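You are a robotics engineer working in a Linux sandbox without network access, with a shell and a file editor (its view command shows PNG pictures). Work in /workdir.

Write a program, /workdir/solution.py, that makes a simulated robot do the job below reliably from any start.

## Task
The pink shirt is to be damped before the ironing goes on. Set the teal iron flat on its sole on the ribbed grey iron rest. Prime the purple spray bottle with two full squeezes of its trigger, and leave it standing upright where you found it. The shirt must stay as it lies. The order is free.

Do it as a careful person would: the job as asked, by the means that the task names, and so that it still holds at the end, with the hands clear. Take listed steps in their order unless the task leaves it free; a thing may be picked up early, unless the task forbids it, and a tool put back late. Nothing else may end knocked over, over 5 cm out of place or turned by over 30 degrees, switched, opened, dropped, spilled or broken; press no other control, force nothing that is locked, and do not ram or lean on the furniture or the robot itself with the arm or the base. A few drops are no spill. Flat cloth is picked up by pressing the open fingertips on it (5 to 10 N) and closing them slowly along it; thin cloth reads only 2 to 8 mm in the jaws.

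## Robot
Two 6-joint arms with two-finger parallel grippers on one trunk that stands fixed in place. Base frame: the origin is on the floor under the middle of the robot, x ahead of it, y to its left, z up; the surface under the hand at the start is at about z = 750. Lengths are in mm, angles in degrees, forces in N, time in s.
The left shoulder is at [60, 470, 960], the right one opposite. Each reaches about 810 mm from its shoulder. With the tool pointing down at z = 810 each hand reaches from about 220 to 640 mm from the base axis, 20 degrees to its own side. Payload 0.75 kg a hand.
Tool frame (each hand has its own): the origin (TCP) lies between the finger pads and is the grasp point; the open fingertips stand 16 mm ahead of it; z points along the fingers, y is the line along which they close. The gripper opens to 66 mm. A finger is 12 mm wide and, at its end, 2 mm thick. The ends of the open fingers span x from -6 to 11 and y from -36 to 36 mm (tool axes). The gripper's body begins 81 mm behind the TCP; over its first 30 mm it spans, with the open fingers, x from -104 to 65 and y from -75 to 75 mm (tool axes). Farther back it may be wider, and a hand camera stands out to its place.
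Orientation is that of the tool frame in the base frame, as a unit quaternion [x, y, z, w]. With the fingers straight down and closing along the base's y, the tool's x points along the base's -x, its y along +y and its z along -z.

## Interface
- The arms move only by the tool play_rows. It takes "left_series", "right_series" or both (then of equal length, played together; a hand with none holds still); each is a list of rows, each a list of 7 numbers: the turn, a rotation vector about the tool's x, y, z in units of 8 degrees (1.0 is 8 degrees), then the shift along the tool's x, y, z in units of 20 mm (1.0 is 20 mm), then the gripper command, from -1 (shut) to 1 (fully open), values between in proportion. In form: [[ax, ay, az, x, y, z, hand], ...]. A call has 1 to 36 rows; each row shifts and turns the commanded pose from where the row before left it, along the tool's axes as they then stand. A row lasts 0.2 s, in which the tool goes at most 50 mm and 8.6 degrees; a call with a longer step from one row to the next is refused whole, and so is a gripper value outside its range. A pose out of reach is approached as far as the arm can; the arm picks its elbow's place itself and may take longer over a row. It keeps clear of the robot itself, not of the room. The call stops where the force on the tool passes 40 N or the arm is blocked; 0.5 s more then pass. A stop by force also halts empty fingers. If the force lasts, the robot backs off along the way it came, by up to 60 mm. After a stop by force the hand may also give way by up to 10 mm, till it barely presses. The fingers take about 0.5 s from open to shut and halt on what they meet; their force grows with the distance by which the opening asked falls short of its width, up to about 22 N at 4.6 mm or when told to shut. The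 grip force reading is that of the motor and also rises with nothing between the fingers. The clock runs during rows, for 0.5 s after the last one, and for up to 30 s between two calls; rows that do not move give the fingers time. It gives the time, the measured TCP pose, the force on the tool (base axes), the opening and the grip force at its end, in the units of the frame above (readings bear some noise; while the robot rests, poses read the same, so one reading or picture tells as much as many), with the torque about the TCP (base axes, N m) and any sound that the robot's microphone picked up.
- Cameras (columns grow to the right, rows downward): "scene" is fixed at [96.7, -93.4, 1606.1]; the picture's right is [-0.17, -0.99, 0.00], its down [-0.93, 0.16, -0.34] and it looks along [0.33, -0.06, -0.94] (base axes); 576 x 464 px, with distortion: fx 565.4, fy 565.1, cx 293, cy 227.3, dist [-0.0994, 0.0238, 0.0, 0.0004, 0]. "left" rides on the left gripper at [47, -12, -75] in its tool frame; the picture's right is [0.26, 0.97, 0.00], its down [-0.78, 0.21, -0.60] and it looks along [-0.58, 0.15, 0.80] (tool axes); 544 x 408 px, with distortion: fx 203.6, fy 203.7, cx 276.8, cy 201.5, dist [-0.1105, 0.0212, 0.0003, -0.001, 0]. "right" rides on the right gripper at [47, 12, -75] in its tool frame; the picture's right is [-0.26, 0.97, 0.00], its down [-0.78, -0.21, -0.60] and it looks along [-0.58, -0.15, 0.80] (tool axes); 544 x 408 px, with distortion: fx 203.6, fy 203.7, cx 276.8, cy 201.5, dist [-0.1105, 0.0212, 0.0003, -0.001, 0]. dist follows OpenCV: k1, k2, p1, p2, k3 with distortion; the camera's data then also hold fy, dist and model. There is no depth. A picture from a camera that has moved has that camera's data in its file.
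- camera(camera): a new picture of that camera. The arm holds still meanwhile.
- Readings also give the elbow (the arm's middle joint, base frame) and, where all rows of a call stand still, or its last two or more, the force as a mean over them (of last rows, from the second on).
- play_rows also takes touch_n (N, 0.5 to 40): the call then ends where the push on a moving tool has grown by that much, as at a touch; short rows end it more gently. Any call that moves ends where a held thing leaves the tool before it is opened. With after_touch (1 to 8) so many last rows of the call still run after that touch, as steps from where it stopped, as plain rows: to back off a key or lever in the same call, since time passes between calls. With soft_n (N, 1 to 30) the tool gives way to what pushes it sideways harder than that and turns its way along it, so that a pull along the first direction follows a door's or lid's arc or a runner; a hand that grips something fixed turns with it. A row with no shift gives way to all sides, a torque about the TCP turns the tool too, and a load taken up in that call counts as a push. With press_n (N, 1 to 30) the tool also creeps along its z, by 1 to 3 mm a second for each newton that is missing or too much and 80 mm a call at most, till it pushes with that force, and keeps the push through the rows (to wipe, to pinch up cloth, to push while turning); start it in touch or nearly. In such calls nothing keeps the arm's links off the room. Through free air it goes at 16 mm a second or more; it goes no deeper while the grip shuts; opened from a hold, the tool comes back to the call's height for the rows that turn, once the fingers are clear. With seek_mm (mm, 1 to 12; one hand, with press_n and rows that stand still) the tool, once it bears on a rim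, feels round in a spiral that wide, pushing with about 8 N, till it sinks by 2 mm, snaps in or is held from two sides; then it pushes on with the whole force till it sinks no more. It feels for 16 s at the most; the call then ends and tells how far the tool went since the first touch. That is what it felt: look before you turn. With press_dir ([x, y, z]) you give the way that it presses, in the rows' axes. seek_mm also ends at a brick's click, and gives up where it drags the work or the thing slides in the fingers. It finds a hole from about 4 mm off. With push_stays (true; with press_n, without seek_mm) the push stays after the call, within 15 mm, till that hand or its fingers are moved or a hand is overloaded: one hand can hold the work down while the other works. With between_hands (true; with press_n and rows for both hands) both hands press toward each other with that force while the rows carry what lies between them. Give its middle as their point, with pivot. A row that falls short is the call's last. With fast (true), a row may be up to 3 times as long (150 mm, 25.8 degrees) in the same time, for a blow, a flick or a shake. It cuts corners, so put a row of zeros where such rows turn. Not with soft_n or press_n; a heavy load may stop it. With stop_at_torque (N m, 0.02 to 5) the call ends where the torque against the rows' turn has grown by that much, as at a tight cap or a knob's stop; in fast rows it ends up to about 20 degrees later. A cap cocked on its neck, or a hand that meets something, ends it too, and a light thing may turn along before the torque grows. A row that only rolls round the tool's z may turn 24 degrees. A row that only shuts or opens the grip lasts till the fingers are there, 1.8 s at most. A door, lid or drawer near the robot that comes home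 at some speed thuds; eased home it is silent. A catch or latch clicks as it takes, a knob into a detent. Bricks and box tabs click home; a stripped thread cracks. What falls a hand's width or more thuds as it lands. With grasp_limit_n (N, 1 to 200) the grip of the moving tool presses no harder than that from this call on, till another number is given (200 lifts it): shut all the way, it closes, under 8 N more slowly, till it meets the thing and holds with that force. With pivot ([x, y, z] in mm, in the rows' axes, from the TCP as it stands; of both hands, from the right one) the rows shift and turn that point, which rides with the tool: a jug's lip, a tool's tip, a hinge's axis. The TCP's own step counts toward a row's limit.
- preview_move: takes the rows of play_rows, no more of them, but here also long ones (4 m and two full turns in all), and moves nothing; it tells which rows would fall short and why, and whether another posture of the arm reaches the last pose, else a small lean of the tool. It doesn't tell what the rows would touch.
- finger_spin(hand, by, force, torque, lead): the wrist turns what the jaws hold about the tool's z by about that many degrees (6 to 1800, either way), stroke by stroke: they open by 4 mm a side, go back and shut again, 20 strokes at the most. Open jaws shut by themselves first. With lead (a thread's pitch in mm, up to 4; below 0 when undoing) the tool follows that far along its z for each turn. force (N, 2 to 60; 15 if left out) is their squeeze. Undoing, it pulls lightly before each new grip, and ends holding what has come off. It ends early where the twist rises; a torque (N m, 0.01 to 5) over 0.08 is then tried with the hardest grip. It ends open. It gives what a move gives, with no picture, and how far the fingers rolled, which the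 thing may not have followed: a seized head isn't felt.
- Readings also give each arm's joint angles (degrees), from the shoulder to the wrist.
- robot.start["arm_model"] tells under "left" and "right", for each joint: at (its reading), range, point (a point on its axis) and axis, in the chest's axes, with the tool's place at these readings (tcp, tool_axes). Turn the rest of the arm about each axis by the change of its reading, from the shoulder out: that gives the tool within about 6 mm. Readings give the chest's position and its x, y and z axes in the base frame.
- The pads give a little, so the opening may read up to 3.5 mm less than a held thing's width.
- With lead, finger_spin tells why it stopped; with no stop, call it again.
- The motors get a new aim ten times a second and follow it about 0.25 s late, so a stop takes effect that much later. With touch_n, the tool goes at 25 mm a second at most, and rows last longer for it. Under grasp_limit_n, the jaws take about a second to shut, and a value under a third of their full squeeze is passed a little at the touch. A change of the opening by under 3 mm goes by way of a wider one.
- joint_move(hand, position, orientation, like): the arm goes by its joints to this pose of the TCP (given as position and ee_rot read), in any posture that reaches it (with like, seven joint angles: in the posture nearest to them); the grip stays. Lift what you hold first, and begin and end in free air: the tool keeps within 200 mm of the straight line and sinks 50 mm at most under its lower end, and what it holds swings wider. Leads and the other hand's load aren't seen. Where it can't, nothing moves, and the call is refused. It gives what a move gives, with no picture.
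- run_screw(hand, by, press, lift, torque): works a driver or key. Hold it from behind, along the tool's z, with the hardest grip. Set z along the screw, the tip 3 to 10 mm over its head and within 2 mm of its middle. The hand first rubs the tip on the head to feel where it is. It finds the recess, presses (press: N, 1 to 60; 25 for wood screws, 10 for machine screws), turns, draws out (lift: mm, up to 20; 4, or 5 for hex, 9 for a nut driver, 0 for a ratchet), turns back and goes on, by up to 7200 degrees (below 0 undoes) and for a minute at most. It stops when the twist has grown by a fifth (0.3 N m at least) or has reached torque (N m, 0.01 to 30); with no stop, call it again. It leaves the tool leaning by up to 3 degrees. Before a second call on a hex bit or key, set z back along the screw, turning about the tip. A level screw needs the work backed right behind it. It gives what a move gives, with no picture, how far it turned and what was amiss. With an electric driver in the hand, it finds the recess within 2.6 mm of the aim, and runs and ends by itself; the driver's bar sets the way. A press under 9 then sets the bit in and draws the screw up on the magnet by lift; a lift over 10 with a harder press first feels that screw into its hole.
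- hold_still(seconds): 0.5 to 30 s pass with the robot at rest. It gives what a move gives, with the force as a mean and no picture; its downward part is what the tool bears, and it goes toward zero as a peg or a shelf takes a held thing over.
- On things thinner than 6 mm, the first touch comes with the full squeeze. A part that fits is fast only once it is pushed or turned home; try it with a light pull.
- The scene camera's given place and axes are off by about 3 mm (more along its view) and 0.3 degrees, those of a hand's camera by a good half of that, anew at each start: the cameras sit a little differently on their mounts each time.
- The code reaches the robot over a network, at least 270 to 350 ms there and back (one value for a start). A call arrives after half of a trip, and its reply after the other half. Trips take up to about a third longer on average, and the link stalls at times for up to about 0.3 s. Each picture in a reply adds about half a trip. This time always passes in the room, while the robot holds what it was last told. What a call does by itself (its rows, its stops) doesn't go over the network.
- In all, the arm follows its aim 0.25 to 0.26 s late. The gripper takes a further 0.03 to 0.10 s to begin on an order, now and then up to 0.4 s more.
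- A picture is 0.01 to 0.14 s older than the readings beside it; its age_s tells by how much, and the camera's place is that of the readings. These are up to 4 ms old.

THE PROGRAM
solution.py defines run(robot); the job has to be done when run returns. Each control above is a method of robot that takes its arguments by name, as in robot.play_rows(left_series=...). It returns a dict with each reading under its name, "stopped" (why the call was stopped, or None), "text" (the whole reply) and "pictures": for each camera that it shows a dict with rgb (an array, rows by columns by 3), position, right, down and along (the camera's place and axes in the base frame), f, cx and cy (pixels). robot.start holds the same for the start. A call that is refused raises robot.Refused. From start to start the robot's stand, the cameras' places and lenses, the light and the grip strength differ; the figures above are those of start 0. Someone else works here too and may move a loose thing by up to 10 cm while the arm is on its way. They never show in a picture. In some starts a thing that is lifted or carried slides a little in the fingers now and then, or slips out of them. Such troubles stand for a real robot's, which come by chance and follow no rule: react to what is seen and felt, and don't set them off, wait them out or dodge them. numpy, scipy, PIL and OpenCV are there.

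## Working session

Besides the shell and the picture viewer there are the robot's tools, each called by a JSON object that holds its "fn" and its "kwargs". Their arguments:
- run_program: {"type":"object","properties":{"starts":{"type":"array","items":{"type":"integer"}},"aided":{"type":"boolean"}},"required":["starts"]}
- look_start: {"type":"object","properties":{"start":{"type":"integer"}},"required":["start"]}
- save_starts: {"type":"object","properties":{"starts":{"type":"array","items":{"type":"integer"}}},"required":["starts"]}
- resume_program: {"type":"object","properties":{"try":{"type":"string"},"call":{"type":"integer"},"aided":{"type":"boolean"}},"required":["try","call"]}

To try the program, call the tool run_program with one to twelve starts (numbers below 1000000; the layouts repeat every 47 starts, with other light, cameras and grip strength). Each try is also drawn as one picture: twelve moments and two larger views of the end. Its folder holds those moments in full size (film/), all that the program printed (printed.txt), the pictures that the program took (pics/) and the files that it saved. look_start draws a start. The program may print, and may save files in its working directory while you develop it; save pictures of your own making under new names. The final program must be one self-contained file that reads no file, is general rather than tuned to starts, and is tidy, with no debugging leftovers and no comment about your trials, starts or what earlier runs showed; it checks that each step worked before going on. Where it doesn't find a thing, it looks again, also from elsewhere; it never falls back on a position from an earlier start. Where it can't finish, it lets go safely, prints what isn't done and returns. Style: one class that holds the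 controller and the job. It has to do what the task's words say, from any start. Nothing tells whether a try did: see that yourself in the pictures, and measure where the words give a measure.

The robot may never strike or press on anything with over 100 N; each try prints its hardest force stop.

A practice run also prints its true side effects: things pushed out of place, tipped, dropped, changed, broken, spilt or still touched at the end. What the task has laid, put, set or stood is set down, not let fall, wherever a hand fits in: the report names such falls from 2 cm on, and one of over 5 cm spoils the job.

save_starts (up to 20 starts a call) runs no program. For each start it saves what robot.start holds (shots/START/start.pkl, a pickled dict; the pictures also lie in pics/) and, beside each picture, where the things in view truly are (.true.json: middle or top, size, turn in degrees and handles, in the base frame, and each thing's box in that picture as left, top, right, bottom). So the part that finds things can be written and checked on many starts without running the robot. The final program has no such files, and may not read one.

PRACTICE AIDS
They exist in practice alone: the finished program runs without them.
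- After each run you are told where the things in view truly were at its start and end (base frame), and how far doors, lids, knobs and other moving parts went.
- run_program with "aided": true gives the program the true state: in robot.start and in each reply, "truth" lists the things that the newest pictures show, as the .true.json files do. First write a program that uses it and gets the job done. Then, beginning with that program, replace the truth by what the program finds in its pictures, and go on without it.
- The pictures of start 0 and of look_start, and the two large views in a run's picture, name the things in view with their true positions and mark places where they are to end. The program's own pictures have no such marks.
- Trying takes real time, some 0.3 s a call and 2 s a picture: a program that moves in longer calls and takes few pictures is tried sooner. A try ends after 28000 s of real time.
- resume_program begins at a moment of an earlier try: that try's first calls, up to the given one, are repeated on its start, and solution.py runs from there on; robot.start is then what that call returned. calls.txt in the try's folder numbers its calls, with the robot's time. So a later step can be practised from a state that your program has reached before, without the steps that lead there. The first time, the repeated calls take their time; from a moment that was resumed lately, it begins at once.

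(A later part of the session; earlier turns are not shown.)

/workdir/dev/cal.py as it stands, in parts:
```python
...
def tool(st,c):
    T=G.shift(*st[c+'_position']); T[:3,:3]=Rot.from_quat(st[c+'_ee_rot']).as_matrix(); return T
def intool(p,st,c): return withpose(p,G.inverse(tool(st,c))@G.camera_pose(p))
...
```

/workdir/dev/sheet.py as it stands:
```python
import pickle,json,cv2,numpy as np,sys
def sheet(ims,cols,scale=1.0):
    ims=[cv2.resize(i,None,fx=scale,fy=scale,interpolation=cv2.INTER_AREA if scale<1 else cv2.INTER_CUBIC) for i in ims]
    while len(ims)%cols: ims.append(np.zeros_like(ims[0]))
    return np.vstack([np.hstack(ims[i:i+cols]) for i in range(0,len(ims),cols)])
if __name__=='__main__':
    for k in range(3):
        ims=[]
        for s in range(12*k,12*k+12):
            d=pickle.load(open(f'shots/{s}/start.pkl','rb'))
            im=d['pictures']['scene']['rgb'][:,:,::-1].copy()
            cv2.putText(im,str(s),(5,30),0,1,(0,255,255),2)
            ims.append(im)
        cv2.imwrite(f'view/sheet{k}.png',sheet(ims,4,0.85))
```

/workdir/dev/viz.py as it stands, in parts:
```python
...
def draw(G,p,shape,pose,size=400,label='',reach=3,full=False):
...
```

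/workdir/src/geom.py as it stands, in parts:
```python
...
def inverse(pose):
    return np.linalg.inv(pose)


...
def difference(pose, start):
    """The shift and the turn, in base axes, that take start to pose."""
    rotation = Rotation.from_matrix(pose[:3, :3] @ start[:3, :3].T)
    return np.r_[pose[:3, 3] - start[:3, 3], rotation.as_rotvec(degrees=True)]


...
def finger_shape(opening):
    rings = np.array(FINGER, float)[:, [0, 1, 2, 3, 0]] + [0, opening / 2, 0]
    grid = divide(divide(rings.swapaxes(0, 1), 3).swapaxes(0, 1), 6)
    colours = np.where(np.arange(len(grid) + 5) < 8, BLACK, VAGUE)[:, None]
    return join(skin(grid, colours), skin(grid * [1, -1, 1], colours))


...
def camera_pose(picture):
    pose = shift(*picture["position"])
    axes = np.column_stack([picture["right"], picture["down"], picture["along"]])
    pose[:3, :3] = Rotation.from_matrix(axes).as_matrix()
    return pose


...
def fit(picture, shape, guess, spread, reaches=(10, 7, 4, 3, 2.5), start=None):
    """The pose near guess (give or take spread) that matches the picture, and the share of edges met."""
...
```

```bash
cd /workdir; cat > dev/crop.py <<'E'
import sys; sys.path.insert(0,'dev')
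import pickle,cv2,numpy as np
from sheet import sheet
ims=[]
for a in sys.argv[1:]:
    run,idx=a.split(':'); import glob
    L=pickle.load(open(glob.glob(f'runs/{run}*')[0]+'/log.pkl','rb'))
    for i in map(int,idx.split(',')):
        t,c,r,st=L[i][:4]; im=r['pictures'][c]['rgb'][70:290,150:400,::-1]
        im=cv2.resize(im,None,fx=1.9,fy=1.9,interpolation=cv2.INTER_CUBIC); im=(255*(im/255.)**.75).astype(np.uint8)[::-1,::-1].copy()
        cv2.putText(im,f'{run} {i} {t}',(5,20),0,.6,(0,255,0),2); ims.append(im)
cv2.imwrite('view/log.png',sheet(ims,4))
E
python dev/crop.py 008:5,6,7,8 009:5,6,7,8,9,10,11,12
```

```text
(no output)
```

View /workdir/view/log.png

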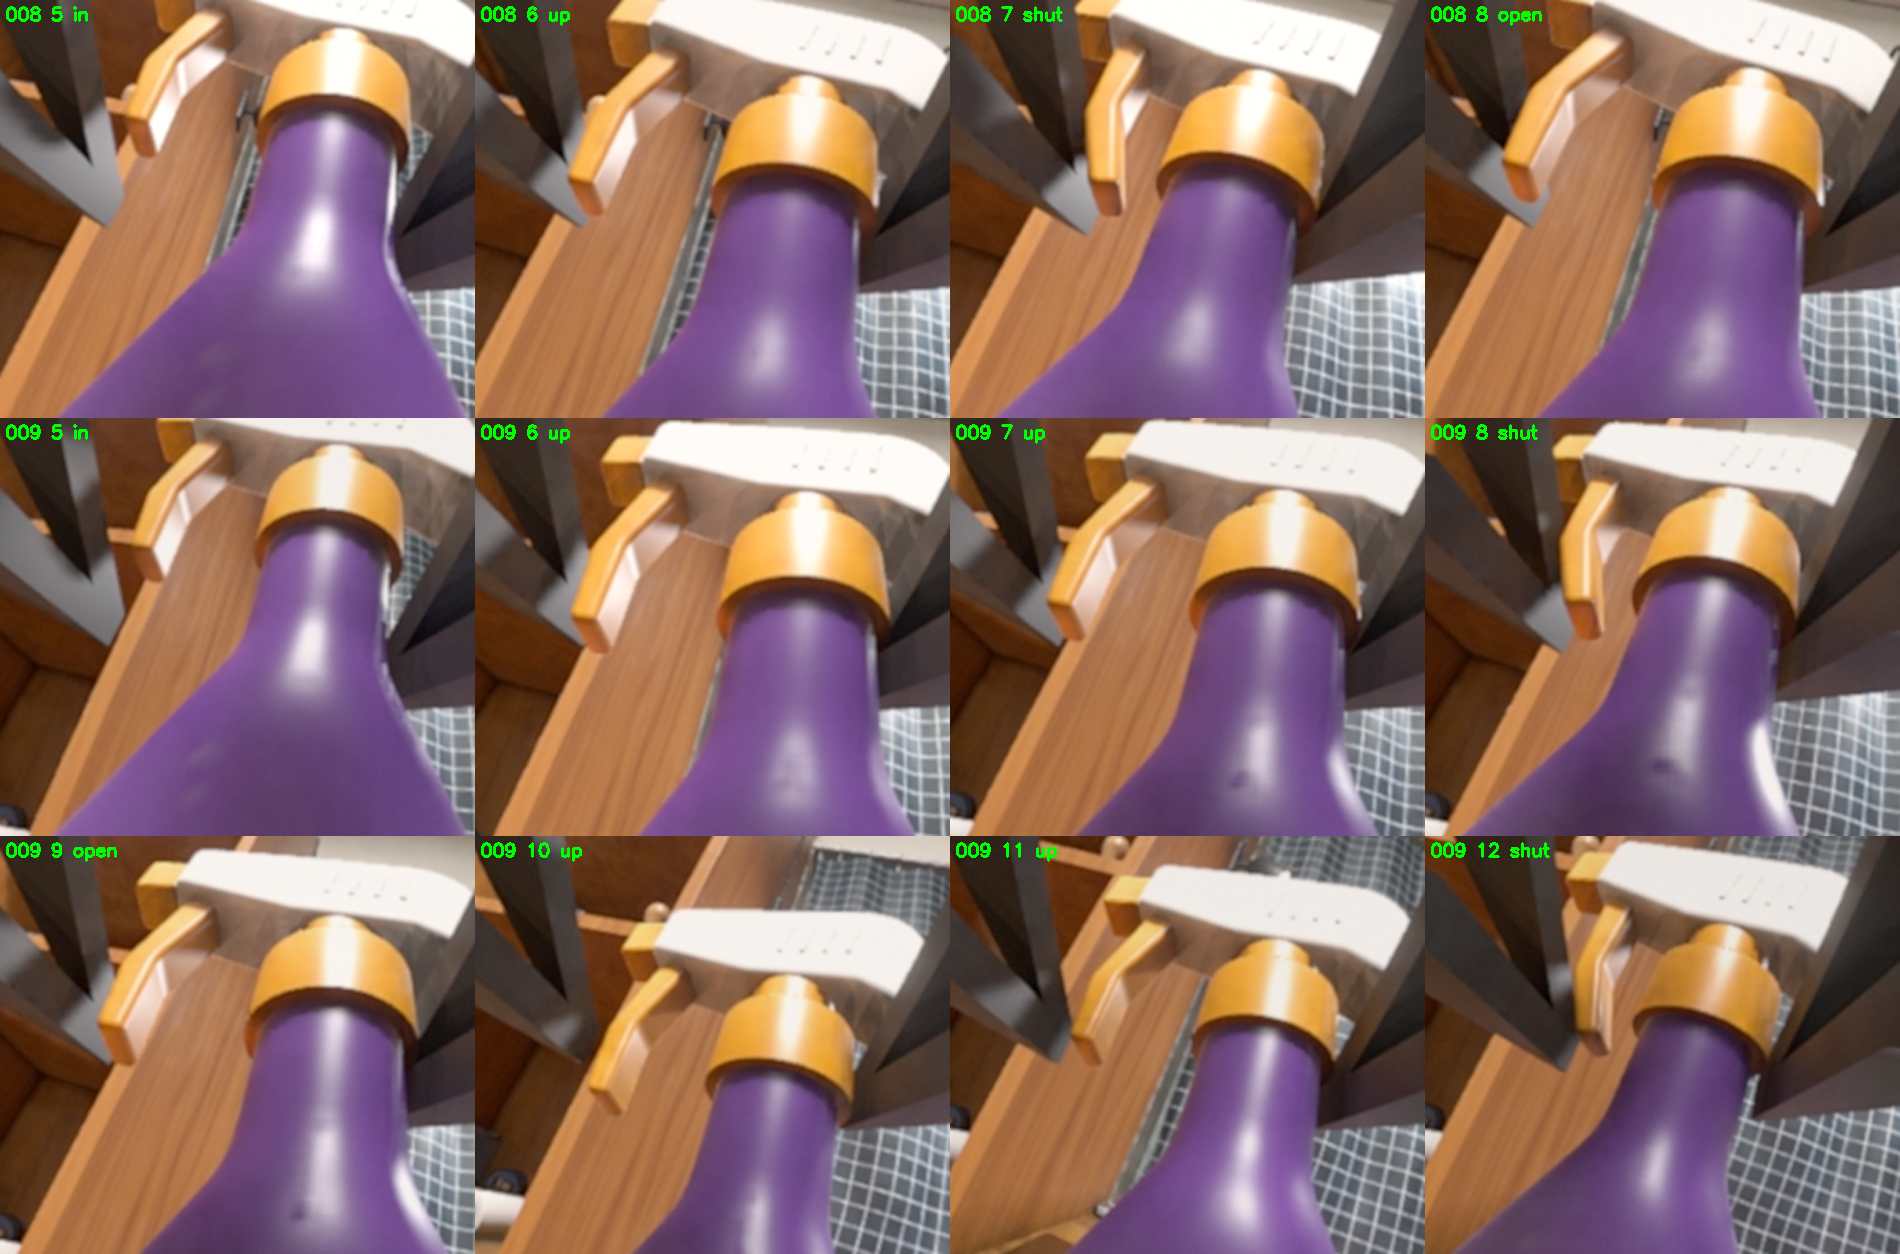

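```bash
cd /workdir; cat > dev/t8.py <<'E'
from cal import *
d=pickle.load(open('shots/6/start.pkl','rb')); M=G.inverse(tool(d,'left'))@G.camera_pose(d['pictures']['left']); print(M[:3,3], d['left_position'])
for run in ('007','009'):
  import glob
  L=pickle.load(open(glob.glob(f'runs/{run}*')[0]+'/log.pkl','rb'))
  for t,c,r,st in L[:14]:
    if c=='left':
        T=G.camera_pose(r['pictures'][c])@G.inverse(M); print(t,G.difference(T,tool(st,c)),r['taken'],st['time'],st['left_joint angles'])
print(r['text'], {k:v for k,v in r['pictures'][c].items() if k!='rgb'})
E
python dev/t8.py
```

```text
[ 45.5 -12.2 -75. ] [349.4, 57.1, 996.2]
far [ 1.2 -0.1 -2.6 -0.1  0.1  0. ]  11.0 [83.2, 45.3, 0.0, 92.7, -95.3, 86.0, 138.0]
gap70 [ 1.1 -0.1 -2.4 -0.1  0.  -0. ]  14.7 [74.5, 46.6, 0.0, 89.1, -97.5, 78.4, 141.0]
gap35 [ 0.9 -0.4 -2.1 -0.1 -0.  -0. ]  17.3 [70.7, 47.8, 0.0, 86.1, -99.5, 75.6, 139.8]
gap35 [ 1.  -0.3 -2.3 -0.   0.   0. ]  21.1 [70.5, 48.7, 0.0, 85.5, -101.1, 76.5, 140.5]
gap0 [ 1.  -0.2 -2.2 -0.1 -0.  -0. ]  24.9 [66.3, 50.2, 0.0, 82.1, -103.9, 73.3, 139.6]
gap0 [ 0.9  0.3 -2.7  0.1 -0.1  0.2]  27.5 [66.8, 50.7, 0.0, 81.2, -103.3, 73.8, 139.0]
w62 [ 0.8 -0.3 -2.6 -0.  -0.1 -0.1]  29.5 [66.8, 50.8, 0.0, 81.1, -103.1, 74.0, 139.0]
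w58 [ 1.  -0.3 -2.3  0.  -0.   0. ]  31.2 [66.9, 50.9, 0.0, 81.0, -102.9, 74.0, 138.5]
w54 [ 0.9 -0.3 -2.5 -0.  -0.  -0.1]  33.1 [66.9, 50.9, 0.0, 81.0, -102.8, 74.0, 138.8]
w50 [ 0.6 -0.7 -2.3 -0.2  0.   0. ]  34.8 [66.9, 50.9, 0.0, 80.9, -102.7, 74.0, 139.1]
w46 [ 0.6 -0.1 -2.6 -0.3  0.1  0. ]  37.3 [66.9, 50.9, 0.0, 80.9, -102.7, 74.1, 139.3]
w42 [ 0.9 -0.3 -2.6 -0.  -0.  -0. ]  39.2 [66.9, 50.9, 0.0, 80.9, -102.6, 74.0, 139.3]
w38 [ 0.9 -0.2 -2.6 -0.1 -0.  -0. ]  40.9 [66.9, 50.9, 0.0, 80.9, -102.7, 74.1, 139.1]
far [ 1.2 -0.1 -2.7 -0.   0.   0. ]  11.1 [82.8, 45.6, 0.0, 92.3, -95.4, 85.7, 138.1]
far [ 1.2 -0.3 -2.7 -0.   0.   0. ]  11.1 [82.8, 45.6, 0.0, 92.3, -95.4, 85.7, 138.1]
70 [ 1.1  0.  -2.2 -0.  -0.  -0.1]  15.6 [74.8, 50.9, 0.0, 79.6, -92.0, 82.4, 135.0]
35 [ 1.1 -0.4 -2.1 -0.  -0.   0. ]  19.2 [71.0, 52.6, 0.0, 76.8, -94.9, 80.4, 134.4]
in [ 1.3 -0.3 -2.6  0.  -0.   0.1]  22.1 [66.9, 53.8, 0.0, 74.5, -97.3, 76.9, 133.7]
up [ 1.5 -1.3 -0.5 -0.3 -0.2  0. ]  34.4 [66.7, 51.6, 0.0, 76.3, -99.4, 77.1, 134.0]
up [ 0.8 -0.1 -2.4 -0.  -0.   0.1]  41.0 [67.0, 51.3, 0.0, 74.7, -95.9, 75.7, 134.9]
shut [ 1.2 -0.4 -2.2 -0.   0.   0. ]  43.4 [67.0, 51.0, 0.0, 75.3, -96.3, 75.8, 135.6]
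open [ 1.1 -0.3 -2.3 -0.  -0.  -0. ]  45.3 [66.9, 51.0, 0.0, 75.2, -96.5, 75.8, 135.2]
up [ 0.7 -0.5 -2.  -0.1 -0.   0. ]  59.0 [66.9, 48.3, 0.0, 74.6, -89.5, 72.0, 132.1]
up [ 0.5 -0.1 -2.3 -0.1  0.1 -0.1]  63.7 [63.9, 44.4, 0.0, 80.7, -92.0, 60.0, 135.1]
shut [ 0.4 -0.6 -2.2 -0.1  0.1 -0. ]  66.7 [63.9, 44.1, 0.0, 79.8, -90.5, 59.7, 132.9]
open [ 0.8 -0.4 -2.1  0.1 -0.   0.1]  69.8 [64.0, 44.1, 0.0, 81.2, -92.4, 59.7, 135.2]
taken {'position': array([387.6,   0.3, 885.7]), 'right': array([-0.1,  0.9, -0.5]), 'down': array([-0.4,  0.4,  0.8]), 'along': array([0.9, 0.3, 0.3]), 'f': 203.6, 'cx': 276.8, 'cy': 201.5, 'fy': 203.7, 'dist': array([-0.1,  0. ,  0. , -0. ,  0. ]), 'model': 'radial', 'age_s': 0.04}
```

```bash
cd /workdir; cat > dev/t8.py <<'E'
from cal import *
import glob
ims=[]
for run in ('007','003','004','006'):
  L=pickle.load(open(glob.glob(f'runs/{run}*')[0]+'/log.pkl','rb')); n=0
  for t,c,r,st in L:
    if c=='left' and n<8:
        n+=1; p=intool(r['pictures'][c],st,c); sh=G.finger_shape(st[c+'_width'])
        T,share=G.fit(p,sh,np.eye(4),[1.5,1.5,2,.1,.1,.1]); print(run,t,T[:3,3],round(share,2))
        if n in(1,3): ims.append(draw(G,p,sh,T,440,t))
cv2.imwrite('view/r.png',sheet(ims,4))
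E
python dev/t8.py
```

```text
007 far [ 2.9 -2.1 -0.2] 0.61
007 gap70 [ 2.7 -1.9 -0.2] 0.55
007 gap35 [ 2.4 -2.2 -0.5] 0.66
007 gap35 [ 2.6 -2.  -0.4] 0.69
007 gap0 [ 0.4 -0.5  0.2] 0.25
007 gap0 [ 2.9 -1.5 -0.7] 0.64
007 w62 [ 2.8 -2.  -0.2] 0.59
007 w58 [ 2.5 -2.1  0.2] 0.53
003 b0 [2.  0.1 0.8] 0.47
003 b150_7_920 [2.8 0.6 1.1] 0.52
003 b100_7_920 [2.5 0.4 1.8] 0.48
003 b60_7_920 [2.1 1.  1.5] 0.56
003 b60_7_890 [2.3 0.8 1.2] 0.61
003 b60_7_950 [1.7 1.3 1.1] 0.55
003 b60_40_920 [2.4 1.3 0.9] 0.59
003 b60_-25_920 [ 2.1 -0.3  1.4] 0.6
004 b90_55 [ 0.6  0.6 -0.4] 0.35
004 b110_50 [ 3.1 -0.8 -1.4] 0.49
004 b140_50 [ 0.9 -1.   0.7] 0.61
004 b170_40 [ 1.6 -1.7 -0.7] 0.77
004 b180_15 [ 2.  -2.3 -0.1] 0.54
004 b180_-5 [0.4 0.1 0.1] 0.29
004 b150_0 [1.1 0.2 0.9] 0.1
004 b180_-5 [ 2.9 -2.2  0.7] 0.51
006 g1 [ 1.2  0.5 -1. ] 0.29
006 g0.5 [ 0.9  0.8 -1.2] 0.37
006 g0 [ 0.9  0.8 -0.7] 0.37
006 g-0.5 [ 0.4  0.9 -0.2] 0.35
006 g-1 [1.1 0.1 0.7] 0.31
006 g1 [ 0.8  0.9 -1.8] 0.39
```

View /workdir/view/r.png

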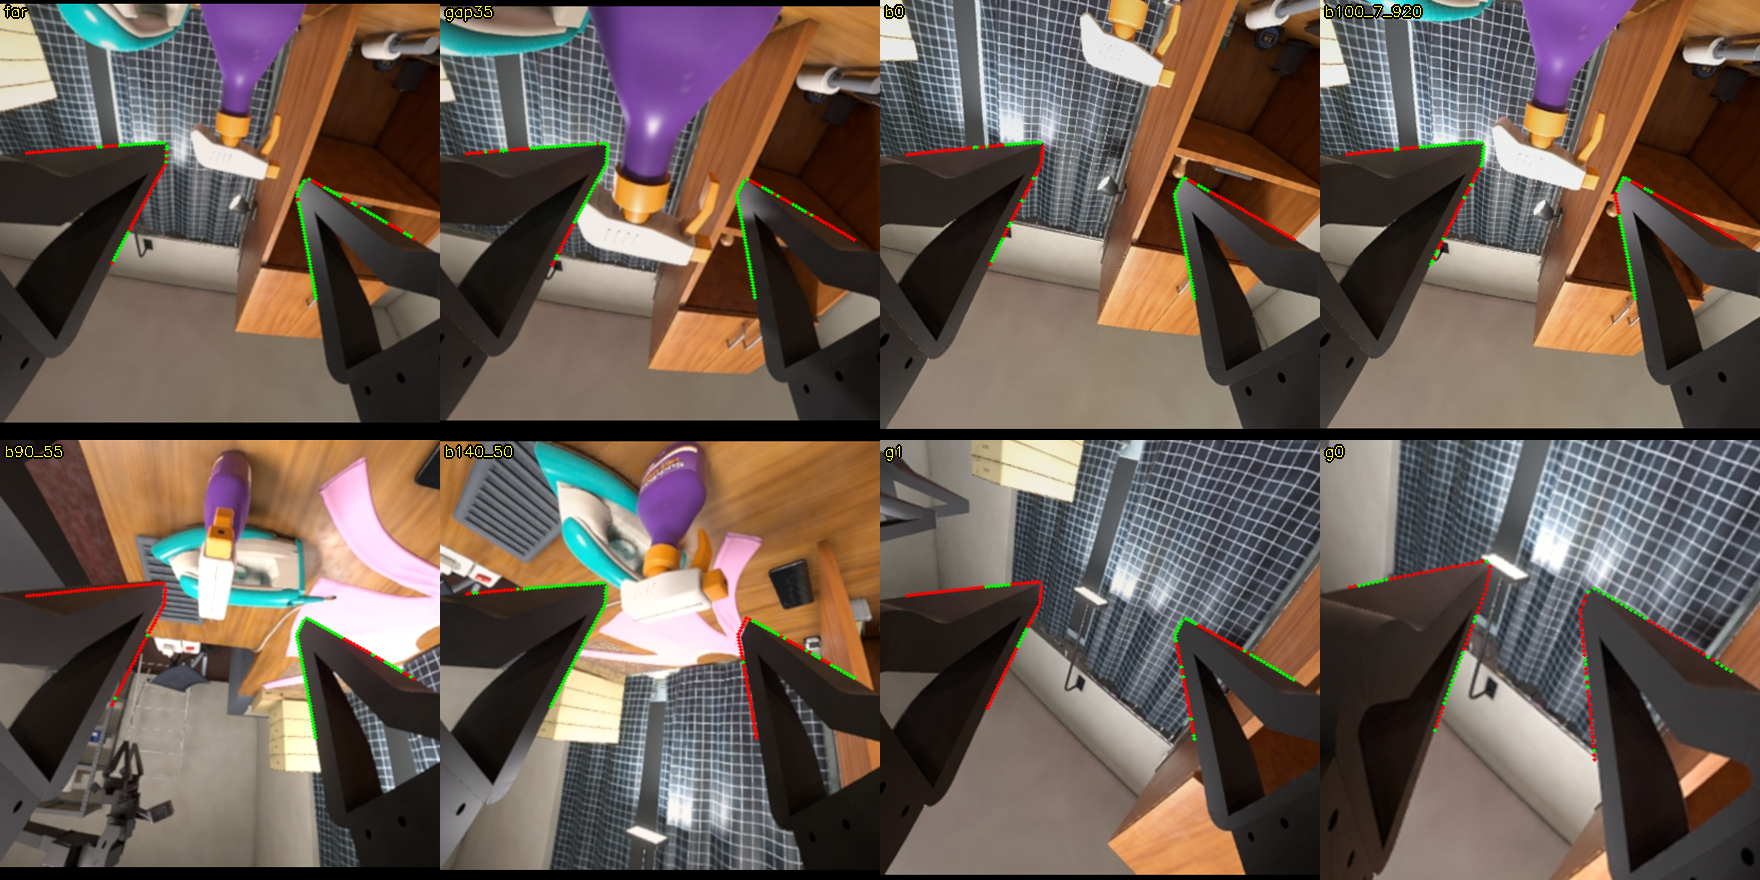

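```bash
cd /workdir; cat > dev/t8.py <<'E'
from cal import *
import glob
for run in ('007','003','004','005','006'):
  L=pickle.load(open(glob.glob(f'runs/{run}*')[0]+'/log.pkl','rb'))
  for h in ('left','right'):
    X=np.array([intool(r['pictures'][c],st,c)['position'] for t,c,r,st in L if c==h])
    if len(X): print(run,h,np.median(X,0),X.std(0),len(X))
for s in (4,6,9,1,2,3):
    d=pickle.load(open(f'shots/{s}/start.pkl','rb')); print(s,[intool(d['pictures'][h],d,h)['position'] for h in ('left','right')])
E
python dev/t8.py
```

```text
007 left [ 47.9 -12.3 -74. ] [0.2 0.2 0.1] 24
003 left [ 48.1 -11.7 -73.8] [0.3 0.8 0.5] 12
003 right [ 46.6  12.8 -75.3] [1.4 1.  3.2] 8
004 left [ 47.5 -12.4 -74.2] [0.8 1.  0.5] 11
004 right [ 46.5  13.  -75.9] [0.5 0.7 0.6] 23
005 right [ 46.8  13.2 -75.9] [0.3 0.3 0.3] 7
006 left [ 47.9 -12.1 -77.2] [0.2 0.2 0.2] 6
006 right [ 46.3  12.7 -76. ] [0.1 0.2 0.1] 7
4 [array([ 45.3, -11.9, -74.4]), array([ 46.8,  13.1, -76.1])]
6 [array([ 45.5, -12.2, -75. ]), array([ 46.9,  12.8, -76.1])]
9 [array([ 48.3, -11.6, -74.7]), array([ 47.5,  12.3, -76.3])]
1 [array([ 48.2, -13.2, -74.9]), array([ 47.4,  12.1, -76. ])]
2 [array([ 47.6, -11.1, -74.8]), array([ 47.7,  13.2, -76.1])]
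3 [array([ 47. , -13.7, -75.2]), array([ 46.8,  12.1, -75.8])]
```

```bash
cd /workdir; cat > dev/t8.py <<'E'
from cal import *
for s in range(36):
    d=pickle.load(open(f'shots/{s}/start.pkl','rb')); p=d['pictures']['scene']; print(s,p['position'],'L',np.array(d['left_position']),np.array(d['left_ee_rot']),'R',np.array(d['right_position']),np.array(d['right_ee_rot']))
print(d['arm_model'])
E
python dev/t8.py; cat runs/005_start6/printed.txt | cut -c1-230 | grep -v 'trigger\|dial\|linen\|silicone' | head -70
```

```text
0 [  96.7  -93.4 1606.1] L [ 286.4   47.9 1047. ] [ 0.  1.  0. -0.] R [ 348.3 -320.9 1067.4] [-0.  1. -0. -0.]
1 [ 358.7   -1.2 1649.3] L [336.9 108.3 977.2] [ 0.  1.  0. -0.] R [ 376.2 -183.2 1017.5] [ 0.  1. -0. -0.]
2 [ 345.9    7.6 1665.8] L [ 272.2  100.3 1072.6] [ 0.  1.  0. -0.] R [ 415.7 -223.7  995.7] [ 0.  1. -0. -0.]
3 [ -14.1 -207.2 1931.5] L [346.7  70.4 978.3] [ 0.  1.  0. -0.] R [ 383.5 -281.5 1009.4] [-0.  1. -0. -0.]
4 [ 231.1  236.4 1930.3] L [347.6  65.8 979.6] [ 0.  1.  0. -0.] R [ 318.9 -154.9 1068.9] [ 0.  1. -0. -0.]
5 [ 244.8 -187.  1628.8] L [ 333.8  118.2 1014.1] [ 0.  1.  0. -0.] R [ 325.9 -137.1  994.3] [ 0.  1. -0. -0.]
6 [ 161.6  -97.5 1627.5] L [349.4  57.1 996.2] [ 0.  1.  0. -0.] R [ 347.2 -234.2 1056.8] [ 0.  1. -0. -0.]
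7 [ 358.9  -40.7 1651.5] L [ 272.6   99.8 1074.4] [ 0.  1.  0. -0.] R [ 317.  -158.8 1035.2] [ 0.  1. -0. -0.]
8 [ 216.7 -217.4 1612.9] L [329.6 129.1 989.3] [ 0.  1.  0. -0.] R [ 450.  -264.3  984.3] [-0.  1. -0. -0.]
9 [ 184.2 -148.5 1629.9] L [ 346.3   75.  1015.8] [ 0.  1.  0. -0.] R [ 399.4 -259.6 1000.3] [-0.  1. -0. -0.]
10 [ 283.9 -235.6 1630.2] L [345.4  78.5 982.3] [ 0.  1.  0. -0.] R [ 312.6 -166.8 1056. ] [-0.  1. -0. -0.]
11 [ 271.2  115.5 1624.5] L [ 273.8   96.4 1067.5] [ 0.  1.  0. -0.] R [ 325.  -140.2 1033.2] [ 0.  1. -0. -0.]
12 [ 148.7 -318.  1604.4] L [ 352.8   34.5 1005.4] [ 0.  1.  0. -0.] R [ 389.7 -296.6 1082. ] [ 0.  1. -0. -0.]
13 [ 342.8 -104.8 1648. ] L [337.4 107.1 989.7] [ 0.  1.  0. -0.] R [ 319.8 -151.9 1043.8] [-0.  1. -0. -0.]
14 [1042.5 -127.4 1350.3] L [ 284.8   55.6 1078. ] [ 0.  1.  0. -0.] R [ 317.5 -157.6 1075.4] [-0.  1. -0. -0.]
15 [ 257.5  116.8 1608.4] L [347.3  70.6 992.6] [ 0.  1.  0. -0.] R [ 344.7 -236.7 1009.3] [ 0.  1. -0. -0.]
16 [ 299.2  -46.3 1641.5] L [ 283.5   61.4 1075.8] [ 0.  1.  0. -0.] R [ 318.5 -155.  1064. ] [-0.  1. -0. -0.]
17 [ 139.7  -65.4 1972.6] L [ 275.4   91.1 1074.4] [ 0.  1.  0. -0.] R [ 387.8 -156.3  957. ] [-0.  1. -0. -0.]
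18 [ 153.6  -52.8 1982.2] L [ 285.2   51.6 1059.5] [ 0.  1.  0. -0.] R [ 344.7 -237.1 1022.6] [-0.  1. -0. -0.]
19 [ 361.3  -25.4 1651.2] L [ 335.   115.5 1041.5] [ 0.  1.  0. -0.] R [ 373.9 -186.2  996.9] [-0.  1. -0. -0.]
20 [ 294.9 -237.4 1622.9] L [ 343.1   89.2 1037.4] [ 0.  1.  0. -0.] R [ 320.7 -149.5 1045.6] [-0.  1. -0. -0.]
21 [ 158.2 -219.5 1615.4] L [345.9  76.  980.8] [ 0.  1.  0. -0.] R [ 438.  -240.1  980.2] [-0.  1. -0. -0.]
22 [ 297.7   94.3 1614.8] L [ 285.2   55.2 1045.7] [ 0.  1.  0. -0.] R [ 307.1 -176.5 1065.3] [-0.  1. -0. -0.]
23 [ 306.    95.6 1634.7] L [ 337.9  106.  1023.1] [ 0.  1.  0. -0.] R [ 332.7 -120.8 1006.8] [-0.  1. -0. -0.]
24 [ 112.9 -306.6 1604.5] L [352.9  27.7 955.6] [ 0.  1.  0. -0.] R [ 437.5 -377.9 1056. ] [-0.  1. -0. -0.]
25 [ 357.  -123.9 1648.4] L [ 337.   109.7 1027.5] [ 0.  1.  0. -0.] R [ 376.2 -183.   998.6] [ 0.  1. -0. -0.]
26 [ 188.  -159.6 1600.5] L [ 282.9   64.5 1057.8] [ 0.  1.  0. -0.] R [ 404.2 -275.9 1038.1] [-0.  1. -0. -0.]
27 [ 196.8  -85.8 1634.2] L [339.9  98.  977.5] [ 0.  1.  0. -0.] R [ 387.7 -228.   983.9] [ 0.  1. -0. -0.]
28 [ 196.  -105.2 1621.6] L [ 280.2   76.1 1077.1] [ 0.  1.  0. -0.] R [ 423.5 -268.   998.5] [-0.  1. -0. -0.]
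29 [ 184.3  140.6 1595.7] L [ 271.6  102.4 1065.5] [ 0.  1.  0. -0.] R [ 325.  -139.3 1023.7] [-0.  1. -0. -0.]
30 [ 335.1   54.9 1666. ] L [ 263.7  120.3 1086.6] [ 0.  1.  0. -0.] R [ 330.5 -127.2 1054.3] [-0.  1. -0. -0.]
31 [ 226.3   35.7 1614.6] L [333.5 117.1 996.8] [ 0.  1.  0. -0.] R [ 364.7 -206.3 1017.6] [-0.  1. -0. -0.]
32 [  98.1 -158.1 1608.6] L [ 337.   109.2 1034.6] [ 0.  1.  0. -0.] R [ 442.5 -301.9  998.9] [-0.  1. -0. -0.]
33 [ 241.3   -6.  1635.1] L [333.6 118.3 986.1] [ 0.  1.  0. -0.] R [ 342.7 -240.2 1060.3] [ 0.  1. -0. -0.]
34 [ 322.8  173.  1635.5] L [ 373.1  188.9 1018.1] [ 0.  1.  0. -0.] R [ 316.5 -159.4 1084.1] [-0.  1. -0. -0.]
35 [ 368.4  -18.8 1643.1] L [ 339.5  100.7 1015.8] [ 0.  1.  0. -0.] R [ 321.9 -148.4 1014.2] [-0.  1. -0. -0.]
{'left': {'at': [52.87, 21.6, 0.0, 68.68, -0.01, 90.52, 52.76], 'range': [[-175.0, 175.0], [-104.0, 70.0], [0.0, 0.0], [2.0, 178.0], [-175.0, 175.0], [-105.0, 126.0], [-175.0, 175.0]], 'point': [[60.0, 470.0, -48.1], [60.0, 470.0, 0.0], [60.0, 470.0, 0.0], [160.1, 337.8, 257.0], [280.8, 178.4, 256.1], [341.2, 98.6, 255.6], [340.3, 99.8, 150.8]], 'axis': [[0.0, 0.0, -1.0], [0.7973, 0.6036, 0.0], [0.0, 0.0, 0.0], [0.7973, 0.6036, 0.0], [-0.6036, 0.7973, 0.0048], [0.7973, 0.6036, 0.0002], [0.0082, -0.0113, 0.9999]], 'slides': [False, False, False, False, False, False, False], 'tcp': [339.6, 100.9, 55.8], 'tool_axes': [[-1.0, 0.001, 0.0075], [0.0011, 0.9999, 0.0113], [-0.0075, 0.0113, -0.9999]]}, 'right': {'at': [50.91, 11.46, 0.0, 83.93, -0.13, 85.21, 50.74], 'range': [[-175.0, 175.0], [-104.0, 70.0], [0.0, 0.0], [2.0, 178.0], [-175.0, 175.0], [-105.0, 126.0], [-175.0, 175.0]], 'point': [[60.0, -470.0, -48.0], [60.0, -470.0, 0.0], [60.0, -470.0, 0.0], [134.4, -378.5, 282.2], [259.9, -223.9, 263.4], [322.7, -146.6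, 254.0], [322.2, -147.6, 149.3]], 'axis': [[0.0, 0.0, 1.0], [-0.7762, 0.6305, 0.0], [0.0, 0.0, 0.0], [-0.7762, 0.6305, 0.0], [0.6277, 0.7727, -0.0939], [-0.7763, 0.6304, -0.0023], [-0.0049, -0.0096, -0.9999]], 'slides': [False, False, False, False, False, False, False], 'tcp': [321.8, -148.5, 54.3], 'tool_axes': [[-1.0, -0.0024, 0.0041], [-0.0024, 1.0, -0.0096], [-0.0041, -0.0096, -0.9999]]}}
 left t 3.6 cmd [ 300.  380. 1080.] err [ 2.6  0.  -1. ] rot [-0.6  0.3  0.2] F [12.2, -4.9, 5.7] M [-0.08, -0.42, 0.04] w 65.8 0.1 q [19.9, -18.8, 0.0, 105.8, 0.6, 93.1, 20.1] None []
 right t 5.8 cmd [ 300. -400. 1080.] err [ 1.6  1.9 -2.9] rot [ 0.5  0.  -0.1] F [10.2, 3.9, 3.8] M [0.08, -0.45, -0.03] w 65.9 0.0 q [16.3, -20.2, 0.0, 107.4, 0.4, 92.8, 16.4] None []
 right t 9.2 cmd [ 464.2 -153.3  958.1] err [-1.6 -3.4  2.1] rot [-0.4  0.3  0.1] F [-11.2, -8.5, -1.5] M [-0.34, 0.32, 0.16] w 65.9 0.1 q [32.6, 19.5, 0.0, 85.7, 16.3, 57.3, 27.4] None []
 right t 10.7 cmd [ 472.6 -131.1  903. ] err [-1.5 -3.   3.2] rot [-0.3  0.3 -0.2] F [-11.2, -9.1, 1.4] M [-0.32, 0.34, 0.13] w 65.9 0.0 q [34.3, 26.5, 0.0, 85.4, 17.1, 50.3, 27.1] None []
servo right t 11.7 cmd [ 474.  -128.   899.8] err [-1.6 -2.5  2.1] rot [-0.3  0.3 -0.2] F [-11.1, -10.0, 1.0] M [-0.27, 0.32, 0.12] w 65.9 0.0 q [34.6, 27.2, 0.0, 85.3, 17.3, 49.3, 27.0] None []
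 right t 14.0 cmd [ 481.  -109.5  853.9] err [-1.2 -3.3  2. ] rot [-0.4  0.3 -0.4] F [-11.9, -9.1, 3.6] M [-0.29, 0.36, 0.16] w 65.9 0.1 q [35.9, 33.9, 0.0, 83.2, 18.0, 44.7, 26.8] None []
servo right t 14.0 cmd [ 481.  -109.5  853.9] err [-1.2 -3.3  2. ] rot [-0.4  0.3 -0.4] F [-11.9, -9.1, 3.6] M [-0.29, 0.36, 0.16] w 65.9 0.1 q [35.9, 33.9, 0.0, 83.2, 18.0, 44.7, 26.8] None []
still right t 15.8 cmd [ 481.  -109.5  853.9] err [-0.9 -2.9  2. ] rot [-0.4  0.3 -0.4] F [-9.8, -7.6, 2.7] M [-0.23, 0.33, 0.13] w 65.9 0.0 q [35.9, 33.9, 0.0, 83.1, 18.0, 44.6, 26.7] None []
 right t 17.1 cmd [ 481.  -109.5  853.9] err [ 0.  -1.   2.7] rot [ 0.2 -0.1  0.1] F [-2.5, -2.6, 4.1] M [-0.3, 0.32, 0.19] w 39.8 0.1 q [36.0, 33.9, 0.0, 83.1, 18.4, 44.2, 26.0] None []
 right t 18.3 cmd [ 481.  -109.5  853.9] err [-0.4  0.7  2.8] rot [ 0.2 -0.  -0.4] F [-3.4, -1.6, 2.8] M [-0.05, 0.08, -0.18] w 30.3 28.8 q [36.1, 34.0, 0.0, 83.0, 18.5, 44.1, 26.6] None []
 right t 19.3 cmd [ 481.  -109.5  853.9] err [-0.4  0.8  2.8] rot [ 0.2 -0.  -0.4] F [-4.1, -3.3, 3.4] M [-0.02, 0.08, -0.23] w 30.3 29.3 q [36.1, 34.0, 0.0, 83.0, 18.5, 44.1, 26.6] None []
    shut iron [460.0, -110.0, 817.0] -178.0 6 [745.0, 888.0] [[492.0, -109.0, 858.0]]
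 right t 21.7 cmd [ 481.  -109.5  863.9] err [-1.4 -0.7 -7. ] rot [-0.3  0.6 -0.5] F [-7.9, -5.3, -5.6] M [0.43, -0.28, -0.3] w 30.3 29.4 q [36.1, 34.0, 0.0, 82.7, 18.0, 45.0, 27.3] None []
    lift0 iron [459.0, -111.0, 817.0] -179.0 6 [746.0, 888.0] [[491.0, -111.0, 859.0]]
 right t 23.6 cmd [ 481.  -109.5  873.9] err [ -3.8  -2.7 -16.5] rot [-1.1  1.3 -0.2] F [-7.6, -5.6, -9.6] M [0.36, -0.3, -0.25] w 30.3 29.2 q [36.1, 34.0, 0.0, 82.3, 17.4, 46.6, 27.7] None []
    lift1 iron [457.0, -114.0, 817.0] -179.0 6 [746.0, 888.0] [[489.0, -113.0, 859.0]]
 right t 25.5 cmd [ 481.  -109.5  883.9] err [ -6.   -4.9 -25.7] rot [-1.9  2.2  0.1] F [-5.9, -4.2, -14.7] M [0.31, -0.32, -0.19] w 30.3 29.6 q [36.1, 34.0, 0.0, 81.8, 16.8, 48.2, 28.0] None []
    lift2 iron [455.0, -116.0, 819.0] -178.0 6 [745.0, 892.0] [[487.0, -115.0, 860.0]]
 right t 27.5 cmd [ 481.  -109.5  893.9] err [ -6.9  -5.5 -33. ] rot [-2.4  2.8  0.2] F [-0.9, -1.6, -16.5] M [0.32, -0.28, -0.14] w 30.1 29.4 q [36.1, 34.0, 0.0, 81.2, 16.4, 49.6, 28.5] None []
    lift3 iron [453.0, -118.0, 821.0] -178.0 7 [747.0, 896.0] [[486.0, -115.0, 863.0]]
 right t 29.4 cmd [ 481.  -109.5  903.9] err [ -6.7  -5.4 -37.2] rot [-2.7  3.   0.1] F [2.0, 0.4, -19.4] M [0.32, -0.33, -0.16] w 30.1 29.0 q [36.1, 33.7, 0.0, 80.4, 16.0, 51.0, 29.2] None []
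    lift4 iron [453.0, -118.0, 827.0] -178.0 7 [752.0, 903.0] [[487.0, -115.0, 868.0]]
still right t 34.2 cmd [ 481.  -109.5  903.9] err [ -5.8  -4.4 -34.1] rot [-2.5  2.8  0.1] F [5.9, 3.4, -17.3] M [0.27, -0.24, -0.12] w 30.1 28.9 q [36.1, 33.5, 0.0, 80.1, 16.0, 51.1, 29.3] None []
    held iron [454.0, -117.0, 830.0] -178.0 7 [755.0, 905.0] [[487.0, -115.0, 871.0]]
 right t 37.5 cmd [ 445.1 -202.8  903.9] err [ -5.3  -0.3 -23.4] rot [-1.6  2.6  0.4] F [18.2, 10.0, -11.9] M [-0.17, 0.34, 0.22] w 30.1 28.7 q [28.6, 19.2, 0.0, 102.4, 21.5, 45.3, 16.5] None []
    m1 iron [419.0, -205.0, 840.0] -178.0 7 [767.0, 914.0] [[452.0, -204.0, 882.0]]
 right t 41.3 cmd [ 397.3 -265.   903.9] err [ -2.8  -1.6 -14.7] rot [-1.   2.3 -0.1] F [14.4, 8.2, -12.5] M [-0.06, 0.3, -0.06] w 30.2 28.7 q [32.9, 3.9, 0.0, 122.9, -5.9, 32.4, 83.7] None []
    m2 iron [381.0, -261.0, 845.0] 137.0 6 [775.0, 916.0] [[406.0, -278.0, 889.0]]
 right t 45.3 cmd [ 361.5 -265.   903.9] err [-3.6 -1.7 -4.2] rot [-0.1  0.5  0.1] F [-6.6, -8.4, -9.4] M [0.51, -0.17, 0.21] w 30.1 29.2 q [45.8, 3.2, 0.0, 122.1, -28.8, 48.5, 153.6] None []
    m3 iron [355.0, -252.0, 858.0] 95.0 6 [786.0, 929.0] [[360.0, -283.0, 901.0]]
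 right t 47.6 cmd [ 361.5 -265.   895.9] err [-1.7 -0.1  1.1] rot [ 0.   0.1 -0.2] F [-0.7, -1.0, -0.4] M [-0.29, 0.18, -0.15] w 30.1 28.7 q [45.9, 3.8, 0.0, 122.0, -29.4, 47.8, 154.7] None []
    low0 iron [358.0, -250.0, 855.0] 94.0 6 [784.0, 927.0] [[362.0, -282.0, 898.0]]
 right t 49.6 cmd [ 361.5 -265.   887.9] err [-1.6  0.4  1.9] rot [ 0.1 -0.  -0.3] F [0.8, 0.7, -0.4] M [-0.3, 0.21, -0.18] w 30.1 28.6 q [46.0, 4.7, 0.0, 122.5, -30.1, 46.5, 155.9] None []
    low1 iron [358.0, -250.0, 848.0] 94.0 6 [776.0, 919.0] [[362.0, -281.0, 890.0]]
 right t 51.5 cmd [ 361.5 -265.   879.9] err [-1.   0.8  2.5] rot [ 0.1 -0.2 -0.1] F [1.6, 0.9, -0.7] M [-0.32, 0.19, -0.15] w 30.1 29.1 q [46.0, 5.7, 0.0, 123.0, -30.9, 45.2, 156.9] None []
    low2 iron [358.0, -249.0, 840.0] 95.0 5 [769.0, 911.0] [[363.0, -281.0, 883.0]]
 right t 53.4 cmd [ 361.5 -265.   871.9] err [-0.8  1.1  2.3] rot [ 0.1 -0.2 -0.1] F [2.2, 1.7, 0.6] M [-0.3, 0.15, -0.18] w 30.1 29.2 q [46.0, 6.7, 0.0, 123.5, -31.8, 43.9, 158.1] None []
    low3 iron [358.0, -249.0, 832.0] 95.0 5 [761.0, 904.0] [[363.0, -280.0, 875.0]]
 right t 55.3 cmd [ 361.5 -265.   863.9] err [-1.1  2.9  4.5] rot [ 0.3 -0.4 -0.1] F [-0.7, 2.7, 3.0] M [-0.38, 0.2, -0.23] w 30.2 29.2 q [46.2, 7.5, 0.0, 123.9, -32.6, 42.7, 159.4] None []
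    low4 iron [359.0, -248.0, 826.0] 94.0 4 [757.0, 895.0] [[363.0, -278.0, 869.0]]
 right t 57.2 cmd [ 361.5 -265.   855.9] err [-0.2  7.7  9.8] rot [ 1.1 -1.   0.4] F [-2.2, 5.3, 11.2] M [-0.42, 0.12, -0.25] w 30.2 29.1 q [46.6, 8.0, 0.0, 124.0, -33.5, 41.2, 160.5] None []
    low5 iron [360.0, -244.0, 823.0] 93.0 3 [760.0, 886.0] [[363.0, -273.0, 867.0]]
 right t 59.7 cmd [ 361.5 -265.   855.9] err [-1.1  8.3  9.4] rot [ 1.1 -1.   0.4] F [-1.3, -2.6, -1.6] M [0.3, -0.09, 0.09] w 43.1 0.0 q [46.8, 8.1, 0.0, 124.0, -33.6, 41.3, 160.7] None []
 right t 60.9 cmd [ 361.5 -265.   855.9] err [-0.4  8.1  9.7] rot [ 1.1 -1.3  0.2] F [-0.4, 0.3, 0.6] M [0.12, 0.06, -0.05] w 66.0 0.1 q [46.8, 8.1, 0.0, 124.0, -34.0, 41.3, 161.3] None []
    open iron [358.0, -244.0, 820.0] 94.0 0 [761.0, 879.0] [[360.0, -272.0, 865.0]]
 right t 63.5 cmd [ 327.3 -252.9  938.3] err [-0.9 -0.9 -6.2] rot [-0.6  0.1 -0.1] F [1.1, -0.9, -9.7] M [0.3, -0.24, 0.15] w 66.0 0.1 q [52.0, -2.0, 0.0, 121.4, -27.5, 56.4, 156.3] None []
 right t 67.5 cmd [ 300. -400. 1080.] err [-2.3  0.9 -2.6] rot [ 0.3 -0.2 -0.3] F [-4.0, -0.1, -8.0] M [0.06, -0.43, -0.06] w 66.0 0.1 q [16.3, -21.1, 0.0, 108.1, 0.4, 92.7, 16.6] None []
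    end iron [358.0, -244.0, 820.0] 94.0 0 [761.0, 879.0] [[360.0, -272.0, 865.0]]
```

```bash
cd /workdir; grep -h -i 'short\|commanded' runs/*/printed.txt runs/*/calls.txt | cut -c1-400 | sort | uniq | head; python - <<'E'
import pickle
d=pickle.load(open('shots/6/start.pkl','rb')); print(list(d))
L=pickle.load(open('runs/008_start6/log.pkl','rb')); print(L[7][3].keys()); print({k:v for k,v in L[7][3].items() if k in('heard','stopped')}); print(L[7][3]['text'][-400:])
for run in ('003_start4','004_start6'):
  for e in pickle.load(open(f'runs/{run}/log.pkl','rb')):
    t=e[3]['text']; k=t.split('chest axes')[-1].split('\n',1)
    if len(k)>1 and k[1].strip(): print(run,e[0],e[3]['stopped'],'|',k[1][:400], list(e[3])[-4:])
E
```

```text
stopped in row 2 (left hand): the force on the tool passed its limit at 40 N (the readings are from after the stop); the commanded pose is now the measured one
stopped in row 2 (left hand): the held thing left the tool; the commanded pose is now the measured one
['stopped', 'text', 'time', 'left_position', 'left_ee_rot', 'left_contact_force', 'left_moment', 'left_width', 'left_grasp_force', 'left_joint angles', 'left_elbow', 'right_position', 'right_ee_rot', 'right_contact_force', 'right_moment', 'right_width', 'right_grasp_force', 'right_joint angles', 'right_elbow', 'chest position', 'chest axes', 'pictures', 'arm_model']
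dict_keys(['stopped', 'text', 'time', 'left_position', 'left_ee_rot', 'left_contact_force', 'left_mean force', 'left_moment', 'left_width', 'left_grasp_force', 'left_joint angles', 'left_elbow', 'right_position', 'right_ee_rot', 'right_contact_force', 'right_mean force', 'right_moment', 'right_width', 'right_grasp_force', 'right_joint angles', 'right_elbow', "left joints allow a turn about the tool's z of", 'chest position', 'chest axes', 'heard', 'truth'])
{'stopped': None, 'heard': 'click'}
, 0.8]
right_mean force: [4.2, 1.47, -0.04]
right_moment: [-0.01, -0.09, -0.04]
right_width: 65.9
right_grasp_force: 0.1
right_joint angles: [15.9, -20.5, 0.0, 107.4, 0.5, 93.3, 15.9]
right_elbow: [12.3, -482.8, 1268.0]
left joints allow a turn about the tool's z of: [310.0, -30.0]
chest position: [0.1, 0.1, 960.0]
chest axes: [[1.0, 0.0, -0.0001], [0.0, 1.0, 0.0], [0.0001, 0.0, 1.0]]
heard: click
```

```bash
cd /workdir; python - <<'E'
import pickle
for run in ('003_start4','004_start6'):
  for e in pickle.load(open(f'runs/{run}/log.pkl','rb')):
    t=[l for l in e[3]['text'].split('\n') if not l.startswith(('left_','right_','chest','time','left joints','right joints'))]
    if t: print(run,e[0],e[3]['stopped'],'|',t, [k for k in e[3] if not k.startswith(('left_','right_','chest'))])
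E
head -c 1200 runs/009_start6/calls.txt; ls runs/009_start6 runs/009_start6/film
```

```text
003_start4 a-60 None | ['left hand out of reach, approached as far as the arm can: row 2 (row 2: joint 6 at its end (1 is at the shoulder); short by 10.0 mm and 4.0 degrees)'] ['stopped', 'text', 'time', 'left hand out of reach, approached as far as the arm can', "left joints allow a turn about the tool's z of", 'truth']
003_start4 a-90 None | ['left hand out of reach, approached as far as the arm can: row 1 (row 1: joint 6 at its end (1 is at the shoulder); short by 12.0 mm and 5.0 degrees)'] ['stopped', 'text', 'time', 'left hand out of reach, approached as far as the arm can', "left joints allow a turn about the tool's z of", 'truth']
003_start4 i0_1040 None | ['right hand out of reach, approached as far as the arm can: row 12 (row 12: the arm is stretched; short by 11.0 mm and 0.0 degrees)'] ['stopped', 'text', 'time', 'right hand out of reach, approached as far as the arm can', "right joints allow a turn about the tool's z of", 'truth']
003_start4 i33_1000 None | ['right hand out of reach, approached as far as the arm can: row 1 (row 1: the arm is stretched; short by 17.0 mm and 0.0 degrees)'] ['stopped', 'text', 'time', 'right hand out of reach, approached as far as the arm can', "right joints allow a turn about the tool's z of", 'truth']
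004_start6 b180_-20 None | ["left hand out of reach, approached as far as the arm can: row 2 (row 2: the arm would meet the robot's body; short by 20.0 mm and 4.0 degrees)"] ['stopped', 'text', 'time', 'left hand out of reach, approached as far as the arm can', "left joints allow a turn about the tool's z of", 'truth']
004_start6 b180_15 None | ['the left wrist leant on something, up to 5 N'] ['stopped', 'text', 'time', "left joints allow a turn about the tool's z of", 'the left wrist leant on something, up to 5 N', 'truth']
1 3.1 s play_rows
2 5.2 s play_rows
3 5.5 s camera
4 9.7 s play_rows
5 11.1 s play_rows
6 11.5 s camera
7 12.1 s camera
8 15.6 s play_rows
9 15.9 s camera
10 18.2 s play_rows
11 19.2 s play_rows
12 19.6 s camera
13 22.1 s play_rows
14 22.4 s camera
15 25.0 s play_rows
16 27.0 s play_rows
17 28.2 s play_rows
18 29.2 s play_rows
19 30.3 s play_rows
20 31.3 s play_rows
21 32.3 s play_rows
22 33.4 s play_rows
23 34.4 s play_rows
24 34.7 s camera
25 36.9 s play_rows
26 37.9 s play_rows
27 39.0 s play_rows
28 40.0 s play_rows
29 41.0 s play_rows
30 41.3 s camera
31 43.4 s play_rows
32 43.7 s camera
33 45.3 s play_rows
34 45.6 s camera
35 48.3 s play_rows
36 49.6 s play_rows
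37 50.8 s play_rows
38 52.2 s play_rows
39 53.2 s play_rows
40 54.3 s play_rows
41 55.3 s play_rows
42 56.5 s play_rows
43 57.8 s play_rows
44 59.0 s play_rows
45 59.3 s camera
46 62.4 s play_rows
47 63.7 s play_rows
48 64.0 s camera
49 66.7 s play_rows
50 67.0 s camera
51 69.8 s play_rows
52 70.0 s camera
53 72.4 s play_rows
54 74.4 s play_rows
55 74.7 s camera
56 78.0 s play_rows
57 78.3 s camera
runs/009_start6:
calls.txt
film
film.png
log.pkl
pics
printed.txt
solution.py

runs/009_start6/film:
00_0s.png
01_5s.png
02_11s.png
03_18s.png
04_25s.png
05_37s.png
06_43s.png
07_55s.png
08_62s.png
09_70s.png
10_78s.png
11_79s.png
```

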